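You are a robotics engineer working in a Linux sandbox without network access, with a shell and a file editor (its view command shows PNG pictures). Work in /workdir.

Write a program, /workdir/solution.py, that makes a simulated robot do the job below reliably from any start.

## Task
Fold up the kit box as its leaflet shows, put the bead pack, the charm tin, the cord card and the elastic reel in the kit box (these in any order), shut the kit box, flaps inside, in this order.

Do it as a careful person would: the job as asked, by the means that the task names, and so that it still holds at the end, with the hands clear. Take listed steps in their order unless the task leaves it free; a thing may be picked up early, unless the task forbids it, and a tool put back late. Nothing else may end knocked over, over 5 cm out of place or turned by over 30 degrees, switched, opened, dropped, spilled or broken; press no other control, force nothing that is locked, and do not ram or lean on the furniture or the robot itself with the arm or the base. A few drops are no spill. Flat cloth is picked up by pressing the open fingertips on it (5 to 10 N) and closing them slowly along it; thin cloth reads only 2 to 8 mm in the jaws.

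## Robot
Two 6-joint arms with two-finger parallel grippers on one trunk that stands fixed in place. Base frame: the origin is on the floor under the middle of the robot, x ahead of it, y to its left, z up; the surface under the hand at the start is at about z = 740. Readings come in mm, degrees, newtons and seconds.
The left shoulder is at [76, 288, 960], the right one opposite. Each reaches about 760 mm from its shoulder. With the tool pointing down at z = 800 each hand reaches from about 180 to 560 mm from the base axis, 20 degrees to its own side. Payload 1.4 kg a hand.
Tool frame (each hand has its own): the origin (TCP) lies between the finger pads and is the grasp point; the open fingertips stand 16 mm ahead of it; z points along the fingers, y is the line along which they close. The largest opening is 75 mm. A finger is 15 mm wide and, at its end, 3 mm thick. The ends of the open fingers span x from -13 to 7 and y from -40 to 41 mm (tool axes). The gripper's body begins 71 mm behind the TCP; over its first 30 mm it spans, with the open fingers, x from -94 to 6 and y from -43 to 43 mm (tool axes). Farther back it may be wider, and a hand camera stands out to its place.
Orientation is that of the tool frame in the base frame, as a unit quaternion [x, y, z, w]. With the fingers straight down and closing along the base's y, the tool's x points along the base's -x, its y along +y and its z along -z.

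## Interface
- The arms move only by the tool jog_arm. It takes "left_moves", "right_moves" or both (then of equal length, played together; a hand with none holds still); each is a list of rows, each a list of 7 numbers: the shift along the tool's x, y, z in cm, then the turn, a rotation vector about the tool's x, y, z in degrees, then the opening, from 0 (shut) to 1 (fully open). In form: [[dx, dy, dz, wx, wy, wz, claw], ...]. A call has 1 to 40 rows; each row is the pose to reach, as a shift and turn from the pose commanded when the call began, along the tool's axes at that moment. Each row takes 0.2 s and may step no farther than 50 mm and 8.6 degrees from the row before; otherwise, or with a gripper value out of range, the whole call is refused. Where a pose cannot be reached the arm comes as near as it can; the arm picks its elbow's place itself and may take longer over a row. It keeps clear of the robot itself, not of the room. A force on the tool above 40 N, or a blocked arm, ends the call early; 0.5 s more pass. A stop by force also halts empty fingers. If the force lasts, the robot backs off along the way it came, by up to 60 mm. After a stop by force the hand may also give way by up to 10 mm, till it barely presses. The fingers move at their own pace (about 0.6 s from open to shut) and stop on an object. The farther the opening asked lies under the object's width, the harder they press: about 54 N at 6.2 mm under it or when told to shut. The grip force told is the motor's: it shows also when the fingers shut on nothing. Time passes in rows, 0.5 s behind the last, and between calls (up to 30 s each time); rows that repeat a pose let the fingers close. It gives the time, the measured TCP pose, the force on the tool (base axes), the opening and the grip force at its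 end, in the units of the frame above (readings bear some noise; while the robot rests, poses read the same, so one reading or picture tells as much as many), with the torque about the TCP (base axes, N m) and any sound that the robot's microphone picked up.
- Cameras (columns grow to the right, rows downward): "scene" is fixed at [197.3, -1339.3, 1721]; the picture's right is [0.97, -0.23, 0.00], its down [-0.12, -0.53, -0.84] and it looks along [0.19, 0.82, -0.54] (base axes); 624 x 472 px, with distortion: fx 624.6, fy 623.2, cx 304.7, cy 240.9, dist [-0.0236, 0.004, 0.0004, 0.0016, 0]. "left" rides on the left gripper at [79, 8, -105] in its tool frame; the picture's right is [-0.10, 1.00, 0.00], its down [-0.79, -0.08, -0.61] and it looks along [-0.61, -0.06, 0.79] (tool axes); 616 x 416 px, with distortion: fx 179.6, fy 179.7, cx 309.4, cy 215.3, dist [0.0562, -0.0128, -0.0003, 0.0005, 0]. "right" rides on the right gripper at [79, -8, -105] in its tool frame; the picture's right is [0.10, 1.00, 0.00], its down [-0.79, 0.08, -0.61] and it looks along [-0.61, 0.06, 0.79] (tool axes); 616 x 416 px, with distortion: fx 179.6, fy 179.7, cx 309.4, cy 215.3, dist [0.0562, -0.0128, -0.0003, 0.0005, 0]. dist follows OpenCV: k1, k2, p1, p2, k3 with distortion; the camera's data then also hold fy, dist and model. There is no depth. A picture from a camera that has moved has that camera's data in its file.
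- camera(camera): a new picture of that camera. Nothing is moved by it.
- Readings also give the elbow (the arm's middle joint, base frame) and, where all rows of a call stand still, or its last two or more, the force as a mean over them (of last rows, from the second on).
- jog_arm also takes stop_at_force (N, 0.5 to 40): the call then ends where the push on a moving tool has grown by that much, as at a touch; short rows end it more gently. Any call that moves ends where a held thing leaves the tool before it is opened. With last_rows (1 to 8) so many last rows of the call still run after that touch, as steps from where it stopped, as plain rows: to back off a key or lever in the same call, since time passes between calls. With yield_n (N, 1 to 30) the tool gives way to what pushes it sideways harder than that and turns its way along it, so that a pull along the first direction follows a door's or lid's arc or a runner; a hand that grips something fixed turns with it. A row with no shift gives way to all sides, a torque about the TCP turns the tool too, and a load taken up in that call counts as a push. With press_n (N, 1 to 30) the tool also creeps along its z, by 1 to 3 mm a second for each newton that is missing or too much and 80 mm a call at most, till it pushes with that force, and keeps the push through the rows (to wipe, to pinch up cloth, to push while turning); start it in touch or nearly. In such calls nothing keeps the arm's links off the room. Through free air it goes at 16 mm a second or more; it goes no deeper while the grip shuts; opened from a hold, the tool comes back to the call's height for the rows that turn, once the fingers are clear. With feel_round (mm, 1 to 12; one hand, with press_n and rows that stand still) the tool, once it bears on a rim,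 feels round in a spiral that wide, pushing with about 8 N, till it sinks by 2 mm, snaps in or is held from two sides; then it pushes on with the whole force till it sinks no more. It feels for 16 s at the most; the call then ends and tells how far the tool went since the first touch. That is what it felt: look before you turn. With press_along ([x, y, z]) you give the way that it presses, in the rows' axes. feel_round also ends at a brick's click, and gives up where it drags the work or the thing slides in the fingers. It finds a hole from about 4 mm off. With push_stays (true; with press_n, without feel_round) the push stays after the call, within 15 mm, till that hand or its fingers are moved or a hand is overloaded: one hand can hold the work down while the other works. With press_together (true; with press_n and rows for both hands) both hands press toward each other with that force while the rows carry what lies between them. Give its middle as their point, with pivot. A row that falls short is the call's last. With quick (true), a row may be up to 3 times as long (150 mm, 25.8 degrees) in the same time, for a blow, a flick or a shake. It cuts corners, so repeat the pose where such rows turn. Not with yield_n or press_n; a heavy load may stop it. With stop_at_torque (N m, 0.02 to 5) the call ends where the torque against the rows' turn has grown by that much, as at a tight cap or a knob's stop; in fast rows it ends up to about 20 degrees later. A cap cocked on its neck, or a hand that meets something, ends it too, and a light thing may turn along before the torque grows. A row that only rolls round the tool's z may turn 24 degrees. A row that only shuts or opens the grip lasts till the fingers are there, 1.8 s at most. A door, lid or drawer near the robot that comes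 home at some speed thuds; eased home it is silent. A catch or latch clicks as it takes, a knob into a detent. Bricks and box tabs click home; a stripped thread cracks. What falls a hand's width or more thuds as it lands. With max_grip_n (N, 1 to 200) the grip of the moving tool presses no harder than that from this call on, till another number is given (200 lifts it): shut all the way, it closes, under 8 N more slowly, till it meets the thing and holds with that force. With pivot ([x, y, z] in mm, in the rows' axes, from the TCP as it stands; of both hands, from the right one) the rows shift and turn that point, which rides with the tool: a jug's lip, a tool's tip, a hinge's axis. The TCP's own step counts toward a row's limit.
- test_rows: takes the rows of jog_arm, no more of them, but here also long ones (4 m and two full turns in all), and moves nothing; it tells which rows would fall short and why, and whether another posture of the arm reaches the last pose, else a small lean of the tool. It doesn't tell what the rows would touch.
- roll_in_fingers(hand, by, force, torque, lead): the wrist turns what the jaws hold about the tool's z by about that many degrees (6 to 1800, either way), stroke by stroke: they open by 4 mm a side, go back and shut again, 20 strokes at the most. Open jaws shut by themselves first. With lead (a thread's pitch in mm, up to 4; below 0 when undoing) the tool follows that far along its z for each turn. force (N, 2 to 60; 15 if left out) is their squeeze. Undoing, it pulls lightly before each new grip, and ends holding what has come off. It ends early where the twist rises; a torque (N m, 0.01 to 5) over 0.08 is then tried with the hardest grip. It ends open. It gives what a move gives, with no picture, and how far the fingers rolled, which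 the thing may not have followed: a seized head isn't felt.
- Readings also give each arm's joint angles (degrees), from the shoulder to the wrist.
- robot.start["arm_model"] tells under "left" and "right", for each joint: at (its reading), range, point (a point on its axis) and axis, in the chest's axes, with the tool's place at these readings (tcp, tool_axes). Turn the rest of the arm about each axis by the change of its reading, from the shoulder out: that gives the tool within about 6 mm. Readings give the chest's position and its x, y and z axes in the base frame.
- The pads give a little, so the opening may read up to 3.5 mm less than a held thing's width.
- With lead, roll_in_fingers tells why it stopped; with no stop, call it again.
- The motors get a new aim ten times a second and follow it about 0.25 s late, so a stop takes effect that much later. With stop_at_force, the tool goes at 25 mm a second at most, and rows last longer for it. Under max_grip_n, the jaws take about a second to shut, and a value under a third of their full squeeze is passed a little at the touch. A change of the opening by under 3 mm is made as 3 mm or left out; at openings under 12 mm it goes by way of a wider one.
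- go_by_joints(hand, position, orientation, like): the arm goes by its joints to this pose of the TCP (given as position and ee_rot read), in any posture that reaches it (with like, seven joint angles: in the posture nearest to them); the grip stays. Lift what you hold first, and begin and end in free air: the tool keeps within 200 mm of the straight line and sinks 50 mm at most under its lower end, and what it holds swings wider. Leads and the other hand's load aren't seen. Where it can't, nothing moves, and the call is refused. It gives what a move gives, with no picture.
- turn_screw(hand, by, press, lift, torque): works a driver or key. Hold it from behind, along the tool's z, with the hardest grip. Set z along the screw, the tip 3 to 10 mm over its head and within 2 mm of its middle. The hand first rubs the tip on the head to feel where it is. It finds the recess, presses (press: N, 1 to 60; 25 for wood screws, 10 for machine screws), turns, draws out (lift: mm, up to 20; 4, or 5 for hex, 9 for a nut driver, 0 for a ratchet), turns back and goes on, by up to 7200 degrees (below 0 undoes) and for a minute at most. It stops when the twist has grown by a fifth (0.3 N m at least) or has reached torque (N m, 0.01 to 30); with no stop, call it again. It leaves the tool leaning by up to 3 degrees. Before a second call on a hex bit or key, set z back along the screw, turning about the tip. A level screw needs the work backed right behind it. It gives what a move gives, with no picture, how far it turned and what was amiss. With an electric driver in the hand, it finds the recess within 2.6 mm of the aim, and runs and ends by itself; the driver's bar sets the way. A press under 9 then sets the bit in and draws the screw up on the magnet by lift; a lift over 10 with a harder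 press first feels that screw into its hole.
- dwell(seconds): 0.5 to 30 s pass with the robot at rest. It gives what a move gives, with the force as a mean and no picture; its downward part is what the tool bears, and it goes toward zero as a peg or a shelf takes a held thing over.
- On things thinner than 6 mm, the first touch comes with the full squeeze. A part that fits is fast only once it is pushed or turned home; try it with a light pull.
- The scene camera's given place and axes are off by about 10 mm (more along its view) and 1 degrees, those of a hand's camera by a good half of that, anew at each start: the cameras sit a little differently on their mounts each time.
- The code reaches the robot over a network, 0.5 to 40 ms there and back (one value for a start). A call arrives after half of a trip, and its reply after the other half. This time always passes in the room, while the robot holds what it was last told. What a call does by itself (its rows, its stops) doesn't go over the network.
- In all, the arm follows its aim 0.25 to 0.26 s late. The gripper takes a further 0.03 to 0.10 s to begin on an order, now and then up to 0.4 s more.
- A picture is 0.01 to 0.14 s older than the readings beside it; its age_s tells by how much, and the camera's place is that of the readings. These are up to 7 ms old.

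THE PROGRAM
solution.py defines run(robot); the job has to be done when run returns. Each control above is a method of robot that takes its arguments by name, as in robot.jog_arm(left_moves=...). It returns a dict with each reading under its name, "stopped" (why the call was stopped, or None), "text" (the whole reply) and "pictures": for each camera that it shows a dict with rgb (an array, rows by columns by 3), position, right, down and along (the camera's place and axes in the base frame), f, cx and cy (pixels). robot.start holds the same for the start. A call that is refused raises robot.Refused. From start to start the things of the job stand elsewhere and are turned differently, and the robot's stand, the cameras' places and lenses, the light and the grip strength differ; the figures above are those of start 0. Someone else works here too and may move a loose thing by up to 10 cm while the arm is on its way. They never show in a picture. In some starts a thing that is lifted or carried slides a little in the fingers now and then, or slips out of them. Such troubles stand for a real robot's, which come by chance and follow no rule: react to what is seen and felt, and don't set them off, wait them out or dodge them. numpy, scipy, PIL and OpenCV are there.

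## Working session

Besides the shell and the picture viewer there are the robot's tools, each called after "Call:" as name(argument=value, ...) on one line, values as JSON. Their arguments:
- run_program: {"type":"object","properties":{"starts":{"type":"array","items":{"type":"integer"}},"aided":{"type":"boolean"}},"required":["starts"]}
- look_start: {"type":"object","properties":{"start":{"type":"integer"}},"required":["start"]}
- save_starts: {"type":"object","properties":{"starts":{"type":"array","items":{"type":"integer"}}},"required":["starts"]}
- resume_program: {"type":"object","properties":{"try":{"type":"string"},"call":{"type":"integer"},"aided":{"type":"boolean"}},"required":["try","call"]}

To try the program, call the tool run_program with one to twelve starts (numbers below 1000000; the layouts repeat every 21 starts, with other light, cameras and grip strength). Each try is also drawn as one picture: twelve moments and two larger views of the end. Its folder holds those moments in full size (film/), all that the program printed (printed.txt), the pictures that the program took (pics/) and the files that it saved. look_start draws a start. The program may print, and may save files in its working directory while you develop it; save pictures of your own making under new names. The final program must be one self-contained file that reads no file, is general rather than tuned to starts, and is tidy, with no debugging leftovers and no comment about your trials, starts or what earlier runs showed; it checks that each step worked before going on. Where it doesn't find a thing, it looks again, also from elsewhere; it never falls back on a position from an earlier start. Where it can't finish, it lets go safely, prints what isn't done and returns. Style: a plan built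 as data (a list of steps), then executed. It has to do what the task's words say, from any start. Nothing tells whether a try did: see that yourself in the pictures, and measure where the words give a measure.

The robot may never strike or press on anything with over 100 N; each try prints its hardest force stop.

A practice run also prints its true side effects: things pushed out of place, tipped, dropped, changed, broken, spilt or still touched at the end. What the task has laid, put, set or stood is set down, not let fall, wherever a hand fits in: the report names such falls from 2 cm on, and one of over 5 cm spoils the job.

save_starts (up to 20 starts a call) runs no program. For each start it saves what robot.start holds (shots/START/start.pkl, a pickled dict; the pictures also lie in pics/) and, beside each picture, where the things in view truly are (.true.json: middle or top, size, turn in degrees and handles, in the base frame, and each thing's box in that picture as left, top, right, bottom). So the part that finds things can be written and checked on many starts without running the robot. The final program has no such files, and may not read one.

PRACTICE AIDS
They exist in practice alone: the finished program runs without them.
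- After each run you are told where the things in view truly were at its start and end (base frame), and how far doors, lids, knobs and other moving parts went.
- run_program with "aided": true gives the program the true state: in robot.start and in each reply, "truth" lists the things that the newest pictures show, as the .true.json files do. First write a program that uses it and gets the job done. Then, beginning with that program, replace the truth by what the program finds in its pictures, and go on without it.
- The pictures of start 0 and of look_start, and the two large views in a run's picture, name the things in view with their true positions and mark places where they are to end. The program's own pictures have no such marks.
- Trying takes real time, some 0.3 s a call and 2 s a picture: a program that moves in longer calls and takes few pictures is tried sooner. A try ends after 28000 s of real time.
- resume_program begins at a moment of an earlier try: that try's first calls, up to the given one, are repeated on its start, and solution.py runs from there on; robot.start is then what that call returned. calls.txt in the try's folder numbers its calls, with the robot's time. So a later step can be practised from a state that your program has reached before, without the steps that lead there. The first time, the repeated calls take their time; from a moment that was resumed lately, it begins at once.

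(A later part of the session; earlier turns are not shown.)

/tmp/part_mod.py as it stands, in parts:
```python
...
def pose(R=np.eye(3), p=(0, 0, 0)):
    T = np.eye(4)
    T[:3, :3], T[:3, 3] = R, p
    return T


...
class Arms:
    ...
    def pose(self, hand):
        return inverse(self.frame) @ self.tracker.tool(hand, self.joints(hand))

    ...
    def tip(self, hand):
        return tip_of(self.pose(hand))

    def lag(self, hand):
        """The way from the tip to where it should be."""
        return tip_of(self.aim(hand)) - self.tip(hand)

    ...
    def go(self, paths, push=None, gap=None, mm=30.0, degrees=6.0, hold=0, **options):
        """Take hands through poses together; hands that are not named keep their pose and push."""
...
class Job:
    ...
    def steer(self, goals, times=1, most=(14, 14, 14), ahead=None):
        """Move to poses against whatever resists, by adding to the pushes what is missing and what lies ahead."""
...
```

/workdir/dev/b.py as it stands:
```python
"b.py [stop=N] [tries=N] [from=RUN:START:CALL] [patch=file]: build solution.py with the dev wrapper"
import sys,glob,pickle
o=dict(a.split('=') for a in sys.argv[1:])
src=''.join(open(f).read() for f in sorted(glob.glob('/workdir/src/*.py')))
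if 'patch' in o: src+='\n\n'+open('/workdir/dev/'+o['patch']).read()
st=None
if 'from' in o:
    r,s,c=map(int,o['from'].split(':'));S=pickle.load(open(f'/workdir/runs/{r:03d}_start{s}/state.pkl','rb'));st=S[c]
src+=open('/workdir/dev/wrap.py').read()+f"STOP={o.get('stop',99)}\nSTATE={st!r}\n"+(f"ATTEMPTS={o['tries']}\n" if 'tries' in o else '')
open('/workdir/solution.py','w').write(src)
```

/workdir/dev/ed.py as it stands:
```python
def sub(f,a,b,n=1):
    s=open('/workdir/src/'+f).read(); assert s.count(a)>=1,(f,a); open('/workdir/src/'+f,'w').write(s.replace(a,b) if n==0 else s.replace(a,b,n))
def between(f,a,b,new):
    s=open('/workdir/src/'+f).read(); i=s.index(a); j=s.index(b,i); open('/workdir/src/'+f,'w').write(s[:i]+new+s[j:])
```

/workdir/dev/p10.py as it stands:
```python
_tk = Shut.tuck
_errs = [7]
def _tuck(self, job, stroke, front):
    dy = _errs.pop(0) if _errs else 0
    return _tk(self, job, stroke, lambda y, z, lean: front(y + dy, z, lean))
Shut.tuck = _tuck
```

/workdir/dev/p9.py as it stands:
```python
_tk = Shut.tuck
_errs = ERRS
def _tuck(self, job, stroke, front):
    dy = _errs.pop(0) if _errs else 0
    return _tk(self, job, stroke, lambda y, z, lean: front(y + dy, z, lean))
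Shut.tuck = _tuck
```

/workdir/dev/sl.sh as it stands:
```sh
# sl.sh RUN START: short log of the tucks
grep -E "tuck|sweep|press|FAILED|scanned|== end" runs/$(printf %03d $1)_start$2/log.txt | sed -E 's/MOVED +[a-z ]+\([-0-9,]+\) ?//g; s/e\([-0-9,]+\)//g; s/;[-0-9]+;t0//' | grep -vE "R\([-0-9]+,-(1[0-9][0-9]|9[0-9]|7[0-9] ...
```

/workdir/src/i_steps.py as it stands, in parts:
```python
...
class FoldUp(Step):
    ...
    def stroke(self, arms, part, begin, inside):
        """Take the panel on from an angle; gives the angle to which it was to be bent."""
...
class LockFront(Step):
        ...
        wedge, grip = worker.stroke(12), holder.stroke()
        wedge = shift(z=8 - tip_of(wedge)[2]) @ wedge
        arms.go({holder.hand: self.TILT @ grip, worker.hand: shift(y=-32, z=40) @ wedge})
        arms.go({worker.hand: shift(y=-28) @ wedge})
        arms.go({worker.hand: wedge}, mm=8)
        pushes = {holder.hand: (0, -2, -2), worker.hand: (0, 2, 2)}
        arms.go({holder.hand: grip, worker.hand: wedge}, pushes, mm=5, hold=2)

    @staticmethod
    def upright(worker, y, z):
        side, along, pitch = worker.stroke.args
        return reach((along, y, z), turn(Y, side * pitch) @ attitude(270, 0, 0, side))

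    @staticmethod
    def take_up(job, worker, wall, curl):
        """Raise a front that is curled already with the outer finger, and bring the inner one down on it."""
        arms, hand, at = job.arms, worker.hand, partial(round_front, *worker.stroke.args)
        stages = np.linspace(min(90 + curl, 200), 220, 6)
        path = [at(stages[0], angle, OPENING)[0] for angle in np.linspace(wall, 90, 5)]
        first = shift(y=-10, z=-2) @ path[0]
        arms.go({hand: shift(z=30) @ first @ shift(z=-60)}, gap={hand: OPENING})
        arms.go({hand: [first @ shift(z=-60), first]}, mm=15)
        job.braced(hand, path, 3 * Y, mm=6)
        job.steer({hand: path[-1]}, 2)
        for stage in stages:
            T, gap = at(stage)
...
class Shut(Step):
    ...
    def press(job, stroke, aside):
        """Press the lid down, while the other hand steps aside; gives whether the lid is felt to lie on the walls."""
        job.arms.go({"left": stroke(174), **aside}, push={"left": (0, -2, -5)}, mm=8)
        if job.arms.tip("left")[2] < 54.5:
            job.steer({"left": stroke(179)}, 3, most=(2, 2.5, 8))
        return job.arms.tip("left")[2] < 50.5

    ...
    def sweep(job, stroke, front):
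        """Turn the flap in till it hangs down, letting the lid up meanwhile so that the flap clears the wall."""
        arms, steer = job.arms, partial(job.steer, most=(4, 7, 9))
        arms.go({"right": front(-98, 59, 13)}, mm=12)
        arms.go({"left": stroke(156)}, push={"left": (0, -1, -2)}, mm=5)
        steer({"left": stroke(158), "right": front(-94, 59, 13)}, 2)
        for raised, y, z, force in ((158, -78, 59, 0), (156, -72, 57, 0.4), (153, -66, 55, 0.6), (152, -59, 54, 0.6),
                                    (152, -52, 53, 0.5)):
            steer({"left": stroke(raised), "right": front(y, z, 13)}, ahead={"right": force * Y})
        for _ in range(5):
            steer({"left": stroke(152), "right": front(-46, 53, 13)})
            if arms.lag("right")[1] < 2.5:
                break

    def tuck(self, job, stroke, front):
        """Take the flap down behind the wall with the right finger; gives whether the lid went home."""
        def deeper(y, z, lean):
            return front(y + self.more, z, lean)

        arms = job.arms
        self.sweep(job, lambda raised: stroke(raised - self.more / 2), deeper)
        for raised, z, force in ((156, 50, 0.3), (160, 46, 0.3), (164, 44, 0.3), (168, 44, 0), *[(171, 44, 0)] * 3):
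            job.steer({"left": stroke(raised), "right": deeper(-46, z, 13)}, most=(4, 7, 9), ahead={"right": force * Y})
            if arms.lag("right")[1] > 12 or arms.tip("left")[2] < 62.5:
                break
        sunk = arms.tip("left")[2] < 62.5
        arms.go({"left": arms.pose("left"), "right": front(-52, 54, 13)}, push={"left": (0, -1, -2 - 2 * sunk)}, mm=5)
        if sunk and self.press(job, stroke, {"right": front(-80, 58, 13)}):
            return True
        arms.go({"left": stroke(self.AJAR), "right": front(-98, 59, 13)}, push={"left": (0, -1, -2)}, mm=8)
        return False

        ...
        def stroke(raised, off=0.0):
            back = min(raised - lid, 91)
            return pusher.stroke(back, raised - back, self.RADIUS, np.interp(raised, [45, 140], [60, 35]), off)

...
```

Call:
resume_program(try="087_start309", call=516, aided=true)

```text
start 309: the program ran to its end; ended at 973 s after 106 calls; force stops 0; side effects: none; picture: runs/094_start309/film.png
truly, at the start (base frame, mm): kit box middle [427.0, 132.0, 741.0], turned 17.0 degrees; bead pack middle [628.0, -192.0, 754.0], turned 95.0 degrees; kit box inside top [427.0, 133.0, 743.0], turned 17.0 degrees; charm tin middle [558.0, -198.0, 754.0], turned 95.0 degrees; cord card middle [484.0, -205.0, 754.0], turned 95.0 degrees; elastic reel middle [409.0, -211.0, 754.0], turned 95.0 degrees; kit box left side middle [314.0, 97.0, 741.0], turned to 0.0 degrees (shut 90.0, open 0.0); beige goods board middle [519.0, -202.0, 743.0], turned 95.0 degrees; kit box left back ear middle [290.0, 178.0, 741.0], turned to 0.0 degrees (shut 90.0, open 0.0); kit box left front ear middle [340.0, 13.0, 741.0], turned to -0.0 degrees (shut 90.0, open 0.0); kit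 box left lid wing middle [274.0, 262.0, 741.0], turned to 0.0 degrees (shut 90.0, open 0.0); kit box back wall middle [402.0, 214.0, 741.0], turned to -0.0 degrees (shut 90.0, open 0.0); kit box front wall middle [453.0, 50.0, 741.0], turned to -0.0 degrees (shut 90.0, open 0.0); kit box wall top middle [460.0, 26.0, 741.0], turned to -0.0 degrees (shut 90.0, open 0.0); kit box inner wall middle [467.0, 3.0, 741.0], turned to -0.0 degrees (shut 90.0, open 0.0); kit box lid middle [378.0, 291.0, 741.0], turned to -0.0 degrees (shut 90.0, open 0.0)
truly, at the end (base frame, mm): kit box inside top [496.0, -40.0, 743.0], turned -20.0 degrees; kit box lid middle [497.0, -35.0, 781.0], turned to 95.6 degrees (shut 90.0, open 0.0); kit box wall top middle [474.0, -99.0, 785.0], turned to 85.8 degrees (shut 90.0, open 0.0); kit box front wall middle [473.0, -102.0, 763.0], turned to 89.3 degrees (shut 90.0, open 0.0); kit box back wall middle [517.0, 20.0, 763.0], turned to 87.6 degrees (shut 90.0, open 0.0); kit box inner wall middle [476.0, -95.0, 764.0], turned to 93.3 degrees (shut 90.0, open 0.0); kit box lid flap middle [477.0, -91.0, 761.0], turned to 84.0 degrees (shut 90.0, open 0.0); kit box left lid wing middle [412.0, -6.0, 765.0], turned to 98.0 degrees (shut 90.0, open 0.0); kit box left side middle [404.0, -9.0, 763.0], turned to 89.7 degrees (shut 90.0, open 0.0); kit box right side middle [586.0, -74.0, 763.0], turned to 89.8 degrees (shut 90.0, open 0.0); beige goods board middle [521.0, -201.0, 743.0], turned 95.0 degrees; box leaflet middle [838.0, 118.0, 873.0], turned -79.0 degrees
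truly, parts that move: kit box left side turns from 90 (shut) to 0 (open) degrees: 0 at the start, 0 to 89.7 on the way, 89.7 at the end; kit box left back ear turns from 90 (shut) to 0 (open) degrees: 0 at the start, 0 to 90.3 on the way, 89.3 at the end; kit box left front ear turns from 90 (shut) to 0 (open) degrees: -0 at the start, -0 to -0 on the way, -0 at the end; kit box left lid wing turns from 90 (shut) to 0 (open) degrees: 0 at the start, 0 to 98.8 on the way, 98 at the end; kit box back wall turns from 90 (shut) to 0 (open) degrees: -0 at the start, -0 to 90.6 on the way, 87.6 at the end; kit box front wall turns from 90 (shut) to 0 (open) degrees: -0 at the start, -0 to 90.7 on the way, 89.3 at the end; kit box wall top turns from 90 (shut) to 0 (open) degrees: -0 at the start, -0 to 85.8 on the way, 85.8 at the end; kit box inner wall turns from 90 (shut) to 0 (open) degrees: -0 at the start, -0 to 97.7 on the way, 93.3 at the end
shut the box: the flap does not go in
shut the box: the flap does not go in
```

```bash
cd /workdir && bash dev/sl.sh 94 309 | head -70;  sed 's/ERRS/[7]/' dev/p9.py > dev/p10.py; python3 dev/b.py from=87:309:516 patch=p10.py tries=2
```

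```text
536 tuck/sweep L(-1,10,72)F(0,-1,-2) R(-1,-115,58)
537 tuck/sweep L(-1,9,70)F(0,-1,-2) lid=68
541 sweep/steer L(-1,8,66)F(0,-1,-1) R(-1,-87,58)F(0,0,0)
542 sweep/steer L(0,9,72)F(0,0,-1) R(-2,-80,55)F(0,1,0) lid=67 
544 sweep/steer L(1,13,75)F(0,0,-1) R(0,-69,53)F(0,1,0) bw=88 lid=65 flap=62
545 sweep/steer L(1,12,76)F(0,-1,-1) R(-1,-66,52)F(0,1,0) flap=69
546 sweep/steer L(1,12,76)F(0,-1,-1) R(0,-64,52)F(0,2,1)
547 tuck/steer L(2,12,76)F(0,-1,-1) R(0,-63,51)F(0,2,1) bw=87 flap=73 box(2,-3,0)
548 tuck/steer L(2,11,74)F(0,-1,-2) R(0,-63,44)F(0,2,0) lid=69 box(2,-3,0)
549 tuck/steer L(2,10,74)F(0,-2,-3) R(1,-63,44)F(0,3,1) box(2,-3,0)
550 tuck/steer L(3,10,75)F(0,-2,-5) R(1,-64,44)F(0,3,1) box(2,-3,0)
554 _tuck/tuck L(3,6,71)F(0,-1,-2) R(-2,-79,47) flap=57 box(2,-3,0)
555 _tuck/tuck L(-1,10,74)F(0,-1,-2) R(-1,-116,57) lid=65 box(2,-3,0)
   FAILED the flap does not go in
   scanned bw=46(51) lid=44(40)
578 tuck/sweep L(-1,8,71)F(0,-1,-2) R(0,-96,57)
579 tuck/sweep L(-2,7,69)F(0,-1,-2) lid=70
584 sweep/steer L(0,11,73)F(0,0,-1) R(1,-63,57)F(0,1,0) bw=88 flap=69
585 sweep/steer L(0,11,74)F(0,0,-0) R(0,-57,54)F(0,2,0) flap=79
586 sweep/steer L(0,13,75)F(0,0,-0) R(0,-50,53)F(0,2,0) bw=86 flap=90
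587 sweep/steer L(1,12,78)F(0,0,-0) R(0,-43,55)F(0,3,0) lbe=89 bw=84 flap=97
588 tuck/steer L(2,12,78)F(0,0,-1) R(1,-41,53)F(0,3,-0) flap=98 box(1,3,0)
589 tuck/steer L(2,9,72)F(0,-1,-2) R(-1,-43,41)F(0,3,-1) lid=75 box(1,4,0)
590 tuck/steer L(2,9,71)F(0,-1,-3) R(-1,-43,39)F(0,3,0) box(1,4,0)
591 tuck/steer L(3,7,70)F(0,-2,-4) R(-2,-43,39)F(0,3,1) bw=86 lid=77 box(1,4,0)
592 tuck/steer L(2,4,56)F(0,-2,-5) R(-2,-42,39)F(0,3,2) lid=88 box(0,5,0)
593 _tuck/tuck L(0,-3,57)F(0,-1,-4) R(-5,-53,43) flap=96 box(-3,-4,2;-4;t2)
594 tuck/press L(-4,-17,59)F(0,-2,-5) R(-8,-73,48) box(-7,-25,5;-3;t4)
595 _tuck/tuck L(-11,7,65)F(0,-1,-2) R(-3,-97,58) flap=90 box(-9,-19,0)
   FAILED the flap does not go in
   scanned bw=86(86) lid=100(87)
611 p2265/press L(-12,5,46)F(0,-2,-5) bw=90 lid=94 flap=86 
612 press/steer L(-7,-1,45)F(1,-2,-4) box(2,-6,0)
613 press/steer L(-6,-1,45)F(1,-2,-4) box(2,-6,0)
614 press/steer L(-6,0,45)F(1,-1,-4) box(2,-6,0)
   scanned bw=90(88) lid=92(96)
== end @622 973s real 278s {'LS': 89.7, 'lbe': 89.3, 'lfe': 89.5, 'lw': 98.0, 'bw': 87.6, 'fw': 89.3, 'wt': 85.8, 'iw': 
```

Call:
resume_program(try="087_start309", call=516, aided=true)

```text
start 309: the program ran to its end; ended at 898 s after 48 calls; force stops 0; side effects: none; picture: runs/095_start309/film.png
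truly, at the start (base frame, mm): kit box middle [427.0, 132.0, 741.0], turned 17.0 degrees; bead pack middle [628.0, -192.0, 754.0], turned 95.0 degrees; kit box inside top [427.0, 133.0, 743.0], turned 17.0 degrees; charm tin middle [558.0, -198.0, 754.0], turned 95.0 degrees; cord card middle [484.0, -205.0, 754.0], turned 95.0 degrees; elastic reel middle [409.0, -211.0, 754.0], turned 95.0 degrees; kit box left side middle [314.0, 97.0, 741.0], turned to 0.0 degrees (shut 90.0, open 0.0); beige goods board middle [519.0, -202.0, 743.0], turned 95.0 degrees; kit box left back ear middle [290.0, 178.0, 741.0], turned to 0.0 degrees (shut 90.0, open 0.0); kit box left front ear middle [340.0, 13.0, 741.0], turned to -0.0 degrees (shut 90.0, open 0.0); kit box left lid wing middle [274.0, 262.0, 741.0], turned to 0.0 degrees (shut 90.0, open 0.0); kit box back wall middle [402.0, 214.0, 741.0], turned to -0.0 degrees (shut 90.0, open 0.0); kit box front wall middle [453.0, 50.0, 741.0], turned to -0.0 degrees (shut 90.0, open 0.0); kit box wall top middle [460.0, 26.0, 741.0], turned to -0.0 degrees (shut 90.0, open 0.0); kit box inner wall middle [467.0, 3.0, 741.0], turned to -0.0 degrees (shut 90.0, open 0.0); kit box lid middle [378.0, 291.0, 741.0], turned to -0.0 degrees (shut 90.0, open 0.0)
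truly, at the end (base frame, mm): kit box middle [514.0, 6.0, 741.0], turned -17.0 degrees; kit box inside top [514.0, 7.0, 743.0], turned -17.0 degrees; kit box lid middle [516.0, 12.0, 781.0], turned to 95.6 degrees (shut 90.0, open 0.0); kit box wall top middle [495.0, -53.0, 785.0], turned to 83.3 degrees (shut 90.0, open 0.0); kit box front wall middle [494.0, -56.0, 763.0], turned to 89.3 degrees (shut 90.0, open 0.0); kit box inner wall middle [497.0, -49.0, 764.0], turned to 95.7 degrees (shut 90.0, open 0.0); kit box back wall middle [533.0, 68.0, 763.0], turned to 87.3 degrees (shut 90.0, open 0.0); kit box lid flap middle [498.0, -45.0, 761.0], turned to 84.0 degrees (shut 90.0, open 0.0); kit box left lid wing middle [429.0, 37.0, 766.0], turned to 98.0 degrees (shut 90.0, open 0.0); kit box left back ear middle [463.0, 85.0, 763.0], turned to 89.5 degrees (shut 90.0, open 0.0); kit box left side middle [421.0, 34.0, 763.0], turned to 89.7 degrees (shut 90.0, open 0.0); kit box right side middle [606.0, -23.0, 763.0], turned to 89.8 degrees (shut 90.0, open 0.0); beige goods board middle [521.0, -201.0, 743.0], turned 95.0 degrees; box leaflet middle [838.0, 118.0, 873.0], turned -79.0 degrees
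truly, parts that move: kit box left side turns from 90 (shut) to 0 (open) degrees: 0 at the start, 0 to 89.7 on the way, 89.7 at the end; kit box left back ear turns from 90 (shut) to 0 (open) degrees: 0 at the start, 0 to 91.5 on the way, 89.5 at the end; kit box left front ear turns from 90 (shut) to 0 (open) degrees: -0 at the start, -0 to 89.5 on the way, 89.5 at the end; kit box left lid wing turns from 90 (shut) to 0 (open) degrees: 0 at the start, 0 to 98.8 on the way, 98 at the end; kit box back wall turns from 90 (shut) to 0 (open) degrees: -0 at the start, -0 to 90.6 on the way, 87.3 at the end; kit box front wall turns from 90 (shut) to 0 (open) degrees: -0 at the start, -0 to 90.6 on the way, 89.3 at the end; kit box wall top turns from 90 (shut) to 0 (open) degrees: -0 at the start, -0 to 83.3 on the way, 83.3 at the end; kit box inner wall turns from 90 (shut) to 0 (open) degrees: -0 at the start, -0 to 97.7 on the way, 95.7 at the end
```

```bash
cd /workdir && bash dev/sl.sh 95 309 | head -50
```

```text
536 tuck/sweep L(0,10,71)F(0,-1,-2) R(-1,-93,58)
537 tuck/sweep L(-1,9,70)F(0,-1,-2)
538 sweep/steer L(0,8,68)F(0,-1,-2) R(0,-87,58)F(0,0,0) lid=71
539 sweep/steer L(-1,8,67)F(0,-1,-2) R(1,-85,60)F(0,0,0)
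542 sweep/steer L(2,14,74)F(0,-1,-1) R(1,-56,59)F(0,3,2) bw=86 lid=68 flap=87 
543 sweep/steer L(2,15,75)F(0,-1,-1) R(1,-48,57)F(0,3,1) flap=98
544 sweep/steer L(1,14,76)F(0,-2,-1) R(1,-43,56)F(0,3,0) lbe=89 bw=84 lid=70 flap=105
545 sweep/steer L(1,11,76)F(0,-2,-2) R(1,-40,52)F(0,3,-0) flap=108 box(3,2,0)
546 tuck/steer L(0,10,75)F(0,-2,-2) R(1,-39,49)F(0,3,-0) lid=73 flap=110 box(2,3,0)
547 tuck/steer L(0,9,71)F(0,-2,-3) R(0,-41,43)F(0,3,0) lid=76 flap=107 box(2,3,0)
548 tuck/steer L(1,8,71)F(0,-3,-3) R(0,-42,40)F(0,4,1) box(2,3,0)
549 tuck/steer L(1,8,70)F(0,-3,-5) R(0,-43,38)F(0,4,2) lid=78 flap=105 box(2,3,0)
550 tuck/steer L(1,7,58)F(0,-3,-6) R(-1,-43,38)F(0,5,3) bw=86 lid=87 flap=98 box(2,7,0)
551 _tuck/tuck L(-1,5,59)F(0,-1,-4) R(-2,-50,50) flap=90 box(0,4,0)
552 tuck/press L(-4,2,47)F(0,-2,-5) R(-1,-74,56) bw=88 lid=95 flap=85 box(0,4,0)
553 press/steer L(-4,1,47)F(0,-2,-4) lbe=91 box(0,4,0)
554 press/steer L(-3,1,47)F(0,-1,-4) box(0,4,0)
555 press/steer L(-4,2,47)F(0,-1,-4) box(0,4,0)
   scanned bw=86(87) lid=96(96)
== end @564 898s real 126s {'LS': 89.7, 'lbe': 89.5, 'lfe': 89.5, 'lw': 98.0, 'bw': 87.3, 'fw': 89.3, 'wt': 83.3, 'iw': 
```

```bash
cd /workdir && cat > /tmp/ed1.py <<'EOF'
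import sys; sys.path.insert(0,'dev')
from ed import *
between('i_steps.py','''        for raised, z, force in ((156, 50''','''        if sunk and self.press(''','''        for raised, z, force in ((156, 50, 0.3), (160, 47, 0.3), (164, 46, 0.3), (168, 46, 0), *[(171, 46, 0)] * 3):
            job.steer({"left": stroke(raised), "right": deeper(-46, z, 13)}, most=(4, 7, 9), ahead={"right": force * Y})
            if arms.lag("right")[1] > 12 or arms.tip("left")[2] < 62.5:
                break
        sunk, out = arms.tip("left")[2] < 62.5, front(arms.tip("right")[1] - 2, 56, 13)
        arms.go({"left": arms.pose("left"), "right": out}, push={"left": (0, -1, -5 if sunk else -2), "right": Y + Z}, mm=5)
        for _ in range(3):
            if arms.lag("right")[2] > 5:
                job.steer({"right": out}, most=(4, 1, 5))
''')
EOF
python3 /tmp/ed1.py; sed -n '/    def tuck/,/    def push_over/p' src/i_steps.py; awk 'length>120' src/*.py; sed 's/ERRS/[7]/' dev/p9.py > dev/p10.py; python3 dev/b.py from=87:309:516 patch=p10.py tries=2
```

```text
    def tuck(self, job, stroke, front):
        """Take the flap down behind the wall with the right finger; gives whether the lid went home."""
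        def deeper(y, z, lean):
            return front(y + self.more, z, lean)

        arms = job.arms
        self.sweep(job, lambda raised: stroke(raised - self.more / 2), deeper)
        for raised, z, force in ((156, 50, 0.3), (160, 47, 0.3), (164, 46, 0.3), (168, 46, 0), *[(171, 46, 0)] * 3):
            job.steer({"left": stroke(raised), "right": deeper(-46, z, 13)}, most=(4, 7, 9), ahead={"right": force * Y})
            if arms.lag("right")[1] > 12 or arms.tip("left")[2] < 62.5:
                break
        sunk, out = arms.tip("left")[2] < 62.5, front(arms.tip("right")[1] - 2, 56, 13)
        arms.go({"left": arms.pose("left"), "right": out}, push={"left": (0, -1, -5 if sunk else -2), "right": Y + Z}, mm=5)
        for _ in range(3):
            if arms.lag("right")[2] > 5:
                job.steer({"right": out}, most=(4, 1, 5))
        if sunk and self.press(job, stroke, {"right": front(-80, 58, 13)}):
            return True
        arms.go({"left": stroke(self.AJAR), "right": front(-98, 59, 13)}, push={"left": (0, -1, -2)}, mm=8)
        return False

    def push_over(self, job, stroke, front, begin):
        arms.go({"left": arms.pose("left"), "right": out}, push={"left": (0, -1, -5 if sunk else -2), "right": Y + Z}, mm=5)
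```

```bash
cd /workdir && cat > /tmp/ed1.py <<'EOF'
import sys; sys.path.insert(0,'dev')
from ed import *
between('i_steps.py','''        sunk, out = arms.tip("left")''','''        if sunk and self.press(''','''        sunk = arms.tip("left")[2] < 62.5
        self.lift_out(job, front, 5 if sunk else 2)
''')
sub('i_steps.py','''    def tuck(self, job, stroke, front):''','''    @staticmethod
    def lift_out(job, front, force):
        """Draw the right finger straight up from behind the wall, while the left one holds the lid."""
        arms, out = job.arms, front(job.arms.tip("right")[1] - 2, 56, 13)
        arms.go({"left": arms.pose("left"), "right": out}, push={"left": -Y - force * Z, "right": Y + Z}, mm=5)
        for _ in range(3):
            if arms.lag("right")[2] > 5:
                job.steer({"right": out}, most=(4, 1, 5))

    def tuck(self, job, stroke, front):''')
EOF
python3 /tmp/ed1.py; awk 'length>120' src/*.py; python3 dev/b.py from=87:309:516 patch=p10.py tries=2
```

```text
(no output)
```

Call:
resume_program(try="087_start309", call=516, aided=true)

```text
start 309: the program ran to its end; ended at 903 s after 53 calls; force stops 0; side effects: none; picture: runs/096_start309/film.png
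truly, at the start (base frame, mm): kit box middle [427.0, 132.0, 741.0], turned 17.0 degrees; bead pack middle [628.0, -192.0, 754.0], turned 95.0 degrees; kit box inside top [427.0, 133.0, 743.0], turned 17.0 degrees; charm tin middle [558.0, -198.0, 754.0], turned 95.0 degrees; cord card middle [484.0, -205.0, 754.0], turned 95.0 degrees; elastic reel middle [409.0, -211.0, 754.0], turned 95.0 degrees; kit box left side middle [314.0, 97.0, 741.0], turned to 0.0 degrees (shut 90.0, open 0.0); beige goods board middle [519.0, -202.0, 743.0], turned 95.0 degrees; kit box left back ear middle [290.0, 178.0, 741.0], turned to 0.0 degrees (shut 90.0, open 0.0); kit box left front ear middle [340.0, 13.0, 741.0], turned to -0.0 degrees (shut 90.0, open 0.0); kit box left lid wing middle [274.0, 262.0, 741.0], turned to 0.0 degrees (shut 90.0, open 0.0); kit box back wall middle [402.0, 214.0, 741.0], turned to -0.0 degrees (shut 90.0, open 0.0); kit box front wall middle [453.0, 50.0, 741.0], turned to -0.0 degrees (shut 90.0, open 0.0); kit box wall top middle [460.0, 26.0, 741.0], turned to -0.0 degrees (shut 90.0, open 0.0); kit box inner wall middle [467.0, 3.0, 741.0], turned to -0.0 degrees (shut 90.0, open 0.0); kit box lid middle [378.0, 291.0, 741.0], turned to -0.0 degrees (shut 90.0, open 0.0)
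truly, at the end (base frame, mm): kit box middle [511.0, 13.0, 741.0], turned -16.0 degrees; kit box inside top [512.0, 14.0, 743.0], turned -16.0 degrees; kit box lid middle [513.0, 19.0, 781.0], turned to 95.8 degrees (shut 90.0, open 0.0); kit box wall top middle [495.0, -46.0, 785.0], turned to 83.3 degrees (shut 90.0, open 0.0); kit box front wall middle [494.0, -49.0, 763.0], turned to 89.3 degrees (shut 90.0, open 0.0); kit box inner wall middle [496.0, -42.0, 764.0], turned to 95.7 degrees (shut 90.0, open 0.0); kit box lid flap middle [497.0, -38.0, 761.0], turned to 83.7 degrees (shut 90.0, open 0.0); kit box back wall middle [529.0, 75.0, 763.0], turned to 87.3 degrees (shut 90.0, open 0.0); kit box left lid wing middle [426.0, 42.0, 765.0], turned to 97.7 degrees (shut 90.0, open 0.0); kit box left back ear middle [459.0, 91.0, 763.0], turned to 89.4 degrees (shut 90.0, open 0.0); kit box left side middle [418.0, 39.0, 763.0], turned to 89.7 degrees (shut 90.0, open 0.0); kit box right side middle [604.0, -14.0, 763.0], turned to 89.8 degrees (shut 90.0, open 0.0); beige goods board middle [521.0, -201.0, 743.0], turned 95.0 degrees; box leaflet middle [838.0, 118.0, 873.0], turned -79.0 degrees
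truly, parts that move: kit box left side turns from 90 (shut) to 0 (open) degrees: 0 at the start, 0 to 89.7 on the way, 89.7 at the end; kit box left back ear turns from 90 (shut) to 0 (open) degrees: 0 at the start, 0 to 90.3 on the way, 89.4 at the end; kit box left front ear turns from 90 (shut) to 0 (open) degrees: -0 at the start, -0 to 89.5 on the way, 89.5 at the end; kit box left lid wing turns from 90 (shut) to 0 (open) degrees: 0 at the start, 0 to 98.8 on the way, 97.7 at the end; kit box back wall turns from 90 (shut) to 0 (open) degrees: -0 at the start, -0 to 90.6 on the way, 87.3 at the end; kit box front wall turns from 90 (shut) to 0 (open) degrees: -0 at the start, -0 to 90.6 on the way, 89.3 at the end; kit box wall top turns from 90 (shut) to 0 (open) degrees: -0 at the start, -0 to 83.3 on the way, 83.3 at the end; kit box inner wall turns from 90 (shut) to 0 (open) degrees: -0 at the start, -0 to 97.7 on the way, 95.7 at the end
```

```bash
cd /workdir && sed -i 's/tuck|sweep|press/tuck|sweep|press|lift_out/' dev/sl.sh && bash dev/sl.sh 96 309 | tail -16
```

```text
545 sweep/steer L(1,13,76)F(0,-2,-2) R(1,-39,54)F(0,3,0) bw=86 flap=114
546 tuck/steer L(1,13,73)F(0,-2,-2) R(0,-40,49)F(0,3,0) lbe=89 lid=72 flap=112
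547 tuck/steer L(1,12,72)F(0,-3,-3) R(0,-42,45)F(0,4,0) lid=74 flap=109
548 tuck/steer L(1,11,70)F(0,-4,-3) R(0,-44,42)F(0,5,1) flap=107
549 tuck/steer L(2,11,71)F(0,-4,-4) R(0,-45,41)F(0,5,1) lid=75
550 tuck/steer L(2,10,71)F(0,-5,-6) R(0,-45,41)F(0,6,2)
551 tuck/steer L(2,9,66)F(0,-6,-9) R(-1,-47,40)F(0,7,4) lid=80 flap=104
552 tuck/steer L(5,8,65)F(-1,-7,-9) R(-3,-54,37)F(0,7,4) lead[2](2,-3,-2,-9,-7,2;88;16) lead[2](2,-3,-3,-10,-7,3;94;18) 
555 tuck/steer L(-5,1,55)F(-1,-7,-9) R(-5,-41,41)F(0,5,4) lid=91 flap=90 box(-3,10,0)
556 tuck/lift_out L(-10,0,50)F(0,-1,-5) R(0,-31,59)F(0,1,1) bw=87 lid=94 flap=86 box(-4,10,0)
557 tuck/press L(-10,0,46)F(0,-2,-5) R(0,-74,56) box(-4,10,0)
558 press/steer L(-10,0,46)F(0,-1,-4) box(-4,10,0)
559 press/steer L(-8,2,47)F(1,-1,-4) box(-4,10,0)
560 press/steer L(-8,2,46)F(1,-1,-4) lid=96 flap=84 box(-4,10,0)
   scanned bw=86(87) lid=96(96)
== end @569 903s real 150s {'LS': 89.7, 'lbe': 89.4, 'lfe': 89.5, 'lw': 97.7, 'bw': 87.3, 'fw': 89.3, 'wt': 83.3, 'iw': 
```

```bash
cd /workdir && cat > /tmp/ed1.py <<'EOF'
import sys; sys.path.insert(0,'dev')
from ed import *
between('i_steps.py','''        for raised, z, force in ((156, 50''','''            if arms.lag("right")[1] > 12''','''        for raised, y, z, force in ((156, -46, 50, 0.3), (160, -46, 47, 0.3), (164, -47, 46, 0.3), (168, -49, 46, 0),
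                                    *[(171, -50, 46, 0)] * 3):
            job.steer({"left": stroke(raised), "right": deeper(y, z, 13)}, most=(4, 5, 9), ahead={"right": force * Y})
''')
sub('i_steps.py','if arms.lag("right")[1] > 12 or','if arms.lag("right")[1] > 11 or')
sub('i_steps.py','arms, steer = job.arms, partial(job.steer, most=(4, 7, 9))','arms, steer = job.arms, partial(job.steer, most=(4, 6, 9))')
EOF
python3 /tmp/ed1.py; awk 'length>120' src/*.py; python3 dev/lint.py; rm -rf dev/bak/src093; cp -r src dev/bak/src097; python3 dev/b.py
```

```text
unused in teams job
undefined set()
blank-line oddities [] 2337 lines
```

Call:
run_program(starts=[315,316,317,318,319,320,321,322,323,324,325,326], aided=true)

```text
start 315: the program ran to its end; ended at 868 s after 550 calls; force stops 0; side effects: none; picture: runs/097_start315/film.png
truly, at the start (base frame, mm): kit box middle [427.0, 132.0, 741.0], turned -103.0 degrees; bead pack middle [616.0, -187.0, 754.0], turned 91.0 degrees; kit box inside top [428.0, 132.0, 743.0], turned -103.0 degrees; charm tin middle [546.0, -188.0, 754.0], turned 91.0 degrees; cord card middle [471.0, -190.0, 754.0], turned 91.0 degrees; elastic reel middle [396.0, -191.0, 754.0], turned 91.0 degrees; kit box right front ear middle [315.0, 37.0, 741.0], turned to -0.0 degrees (shut 90.0, open 0.0); kit box inner wall middle [295.0, 162.0, 741.0], turned to 0.0 degrees (shut 90.0, open 0.0); kit box wall top middle [319.0, 157.0, 741.0], turned to -0.0 degrees (shut 90.0, open 0.0); kit box front wall middle [343.0, 151.0, 741.0], turned to -0.0 degrees (shut 90.0, open 0.0); kit box right side middle [401.0, 17.0, 741.0], turned to 0.0 degrees (shut 90.0, open 0.0); beige goods board middle [506.0,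 -189.0, 743.0], turned 91.0 degrees; kit box right back ear middle [484.0, -1.0, 741.0], turned to 0.0 degrees (shut 90.0, open 0.0); kit box left front ear middle [367.0, 267.0, 741.0], turned to -0.0 degrees (shut 90.0, open 0.0); kit box back wall middle [510.0, 114.0, 741.0], turned to -0.0 degrees (shut 90.0, open 0.0); kit box left side middle [453.0, 248.0, 741.0], turned to 0.0 degrees (shut 90.0, open 0.0)
truly, at the end (base frame, mm): kit box middle [479.0, 40.0, 741.0], turned -10.0 degrees; kit box inside top [479.0, 41.0, 743.0], turned -10.0 degrees; kit box lid middle [480.0, 47.0, 781.0], turned to 95.8 degrees (shut 90.0, open 0.0); kit box wall top middle [469.0, -21.0, 785.0], turned to 85.6 degrees (shut 90.0, open 0.0); kit box front wall middle [468.0, -24.0, 763.0], turned to 89.3 degrees (shut 90.0, open 0.0); kit box inner wall middle [469.0, -17.0, 764.0], turned to 93.4 degrees (shut 90.0, open 0.0); kit box lid flap middle [470.0, -12.0, 761.0], turned to 83.7 degrees (shut 90.0, open 0.0); kit box back wall middle [490.0, 104.0, 763.0], turned to 87.4 degrees (shut 90.0, open 0.0); kit box left front ear middle [400.0, -8.0, 763.0], turned to 89.5 degrees (shut 90.0, open 0.0); kit box left lid wing middle [392.0, 60.0, 765.0], turned to 98.4 degrees (shut 90.0, open 0.0); kit box left back ear middle [418.0, 112.0, 763.0], turned to 89.4 degrees (shut 90.0, open 0.0); kit box right side middle [574.0, 23.0, 763.0], turned to 89.7 degrees (shut 90.0, open 0.0); kit box left side middle [384.0, 56.0, 763.0], turned to 89.8 degrees (shut 90.0, open 0.0); beige goods board middle [506.0, -189.0, 743.0], turned 91.0 degrees; box leaflet middle [889.0, -54.0, 873.0], turned -84.0 degrees
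truly, parts that move: kit box right front ear turns from 90 (shut) to 0 (open) degrees: -0 at the start, -6.5 to 162 on the way, 89.5 at the end; kit box inner wall turns from 90 (shut) to 0 (open) degrees: 0 at the start, 0 to 110.2 on the way, 93.4 at the end; kit box wall top turns from 90 (shut) to 0 (open) degrees: -0 at the start, -0 to 96.9 on the way, 85.6 at the end; kit box front wall turns from 90 (shut) to 0 (open) degrees: -0 at the start, -0 to 90.7 on the way, 89.3 at the end; kit box right side turns from 90 (shut) to 0 (open) degrees: 0 at the start, 0 to 137.5 on the way, 89.7 at the end; kit box right back ear turns from 90 (shut) to 0 (open) degrees: 0 at the start, -6.5 to 170.3 on the way, 89.6 at the end; kit box left front ear turns from 90 (shut) to 0 (open) degrees: -0 at the start, -18 to 164.6 on the way, 89.5 at the end; kit box back wall turns from 90 (shut) to 0 (open) degrees: -0 at the start, -0.3 to 90.6 on the way, 87.4 at the end

start 316: the program ran to its end; ended at 886 s after 564 calls; force stops 0; side effects: none; picture: runs/097_start316/film.png
truly, at the start (base frame, mm): kit box middle [422.0, 62.0, 741.0], turned -123.0 degrees; bead pack middle [338.0, -139.0, 754.0], turned -127.0 degrees; kit box inside top [423.0, 61.0, 743.0], turned -123.0 degrees; charm tin middle [393.0, -182.0, 754.0], turned -127.0 degrees; cord card middle [453.0, -227.0, 754.0], turned -127.0 degrees; elastic reel middle [512.0, -273.0, 754.0], turned -127.0 degrees; kit box right front ear middle [284.0, 10.0, 741.0], turned to -0.0 degrees (shut 90.0, open 0.0); kit box wall top middle [329.0, 122.0, 741.0], turned to -0.0 degrees (shut 90.0, open 0.0); kit box inner wall middle [308.0, 135.0, 741.0], turned to 0.0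 degrees (shut 90.0, open 0.0); kit box front wall middle [350.0, 108.0, 741.0], turned to -0.0 degrees (shut 90.0, open 0.0); kit box right side middle [358.0, -37.0, 741.0], turned to 0.0 degrees (shut 90.0, open 0.0); kit box right back ear middle [430.0, -83.0, 741.0], turned to 0.0 degrees (shut 90.0, open 0.0); kit box left front ear middle [412.0, 209.0, 741.0], turned to -0.0 degrees (shut 90.0, open 0.0); kit box back wall middle [494.0, 16.0, 741.0], turned to -0.0 degrees (shut 90.0, open 0.0); beige goods board middle [425.0, -206.0, 743.0], turned -127.0 degrees; kit box left side middle [486.0, 161.0, 741.0], turned to 0.0 degrees (shut 90.0, open 0.0)
truly, at the end (base frame, mm): kit box middle [463.0, 63.0, 741.0], turned -16.0 degrees; kit box inside top [463.0, 64.0, 743.0], turned -16.0 degrees; kit box wall top middle [446.0, 4.0, 785.0], turned to 81.6 degrees (shut 90.0, open 0.0); kit box lid middle [464.0, 69.0, 781.0], turned to 94.8 degrees (shut 90.0, open 0.0); kit box inner wall middle [447.0, 7.0, 764.0], turned to 97.3 degrees (shut 90.0, open 0.0); kit box front wall middle [445.0, 1.0, 763.0], turned to 89.4 degrees (shut 90.0, open 0.0); kit box lid flap middle [448.0, 11.0, 761.0], turned to 85.0 degrees (shut 90.0, open 0.0); kit box back wall middle [480.0, 125.0, 763.0], turned to 88.3 degrees (shut 90.0, open 0.0); kit box left back ear middle [409.0, 141.0, 763.0], turned to 89.4 degrees (shut 90.0, open 0.0); kit box left lid wing middle [376.0, 91.0, 765.0], turned to 91.8 degrees (shut 90.0, open 0.0); kit box right side middle [556.0, 36.0, 763.0], turned to 89.7 degrees (shut 90.0, open 0.0); kit box left side middle [370.0, 89.0, 763.0], turned to 89.6 degrees (shut 90.0, open 0.0); beige goods board middle [425.0, -206.0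, 743.0], turned -127.0 degrees; box leaflet middle [785.0, 105.0, 873.0], turned -84.0 degrees
truly, parts that move: kit box right front ear turns from 90 (shut) to 0 (open) degrees: -0 at the start, -5.7 to 165.9 on the way, 89.5 at the end; kit box wall top turns from 90 (shut) to 0 (open) degrees: -0 at the start, -0 to 97 on the way, 81.6 at the end; kit box inner wall turns from 90 (shut) to 0 (open) degrees: 0 at the start, 0 to 109.4 on the way, 97.3 at the end; kit box front wall turns from 90 (shut) to 0 (open) degrees: -0 at the start, -0 to 90.9 on the way, 89.4 at the end; kit box right side turns from 90 (shut) to 0 (open) degrees: 0 at the start, 0 to 137.1 on the way, 89.7 at the end; kit box right back ear turns from 90 (shut) to 0 (open) degrees: 0 at the start, -5.6 to 172 on the way, 91.1 at the end; kit box left front ear turns from 90 (shut) to 0 (open) degrees: -0 at the start, -9.7 to 164.8 on the way, 89.5 at the end; kit box back wall turns from 90 (shut) to 0 (open) degrees: -0 at the start, -0.2 to 90.6 on the way, 88.3 at the end
put the bead pack in the box: it is not between the fingers

start 317: the program ran to its end; ended at 841 s after 528 calls; force stops 0; side effects: none; picture: runs/097_start317/film.png
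truly, at the start (base frame, mm): kit box middle [410.0, 123.0, 741.0], turned -111.0 degrees; bead pack middle [255.0, -155.0, 754.0], turned -80.0 degrees; kit box inside top [411.0, 122.0, 743.0], turned -111.0 degrees; charm tin middle [324.0, -143.0, 754.0], turned -80.0 degrees; cord card middle [398.0, -129.0, 754.0], turned -80.0 degrees; elastic reel middle [472.0, -116.0, 754.0], turned -80.0 degrees; kit box front wall middle [330.0, 154.0, 741.0], turned to -0.0 degrees (shut 90.0, open 0.0); beige goods board middle [363.0, -136.0, 743.0], turned -80.0 degrees; kit box wall top middle [306.0, 163.0, 741.0], turned to -0.0 degrees (shut 90.0, open 0.0); kit box inner wall middle [284.0, 172.0, 741.0], turned to 0.0 degrees (shut 90.0, open 0.0); kit box left front ear middle [370.0, 265.0, 741.0], turned to -0.0 degrees (shut 90.0, open 0.0); kit box left side middle [452.0, 233.0, 741.0], turned to 0.0 degrees (shut 90.0, open 0.0); kit box right front ear middle [285.0, 45.0, 741.0], turned to -0.0 degrees (shut 90.0, open 0.0); kit box right side middle [367.0, 13.0, 741.0], turned to 0.0 degrees (shut 90.0, open 0.0); kit box back wall middle [490.0, 92.0, 741.0], turned to -0.0 degrees (shut 90.0, open 0.0); kit box right back ear middle [446.0, -18.0, 741.0], turned to 0.0 degrees (shut 90.0, open 0.0)
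truly, at the end (base frame, mm): kit box middle [372.0, 130.0, 741.0], turned -26.0 degrees; kit box inside top [373.0, 131.0, 743.0], turned -26.0 degrees; kit box wall top middle [346.0, 75.0, 785.0], turned to 81.8 degrees (shut 90.0, open 0.0); kit box lid middle [375.0, 136.0, 781.0], turned to 95.8 degrees (shut 90.0, open 0.0); kit box front wall middle [344.0, 72.0, 763.0], turned to 89.4 degrees (shut 90.0, open 0.0); kit box inner wall middle [347.0, 78.0, 764.0], turned to 97.1 degrees (shut 90.0, open 0.0); kit box lid flap middle [349.0, 82.0, 761.0], turned to 83.7 degrees (shut 90.0, open 0.0); kit box back wall middle [401.0, 188.0, 763.0], turned to 87.3 degrees (shut 90.0, open 0.0); kit box left lid wing middle [293.0, 174.0, 765.0], turned to 94.5 degrees (shut 90.0, open 0.0); kit box right side middle [459.0, 88.0, 763.0], turned to 89.7 degrees (shut 90.0, open 0.0); kit box left back ear middle [334.0, 216.0, 763.0], turned to 89.4 degrees (shut 90.0, open 0.0); kit box left side middle [285.0, 172.0, 763.0], turned to 89.9 degrees (shut 90.0, open 0.0); beige goods board middle [364.0, -136.0, 743.0], turned -80.0 degrees
truly, parts that move: kit box front wall turns from 90 (shut) to 0 (open) degrees: -0 at the start, -0 to 90.7 on the way, 89.4 at the end; kit box wall top turns from 90 (shut) to 0 (open) degrees: -0 at the start, -0 to 97.6 on the way, 81.8 at the end; kit box inner wall turns from 90 (shut) to 0 (open) degrees: 0 at the start, 0 to 110.3 on the way, 97.1 at the end; kit box left front ear turns from 90 (shut) to 0 (open) degrees: -0 at the start, -25.8 to 166.3 on the way, 89.5 at the end; kit box left side turns from 90 (shut) to 0 (open) degrees: 0 at the start, 0 to 145.2 on the way, 89.9 at the end; kit box right front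 ear turns from 90 (shut) to 0 (open) degrees: -0 at the start, -6.2 to 165.4 on the way, 89.5 at the end; kit box right side turns from 90 (shut) to 0 (open) degrees: 0 at the start, 0 to 137.3 on the way, 89.7 at the end; kit box back wall turns from 90 (shut) to 0 (open) degrees: -0 at the start, -0.2 to 90.6 on the way, 87.3 at the end

start 318: the program ran to its end; ended at 974 s after 572 calls; force stops 0; side effects: none; picture: runs/097_start318/film.png
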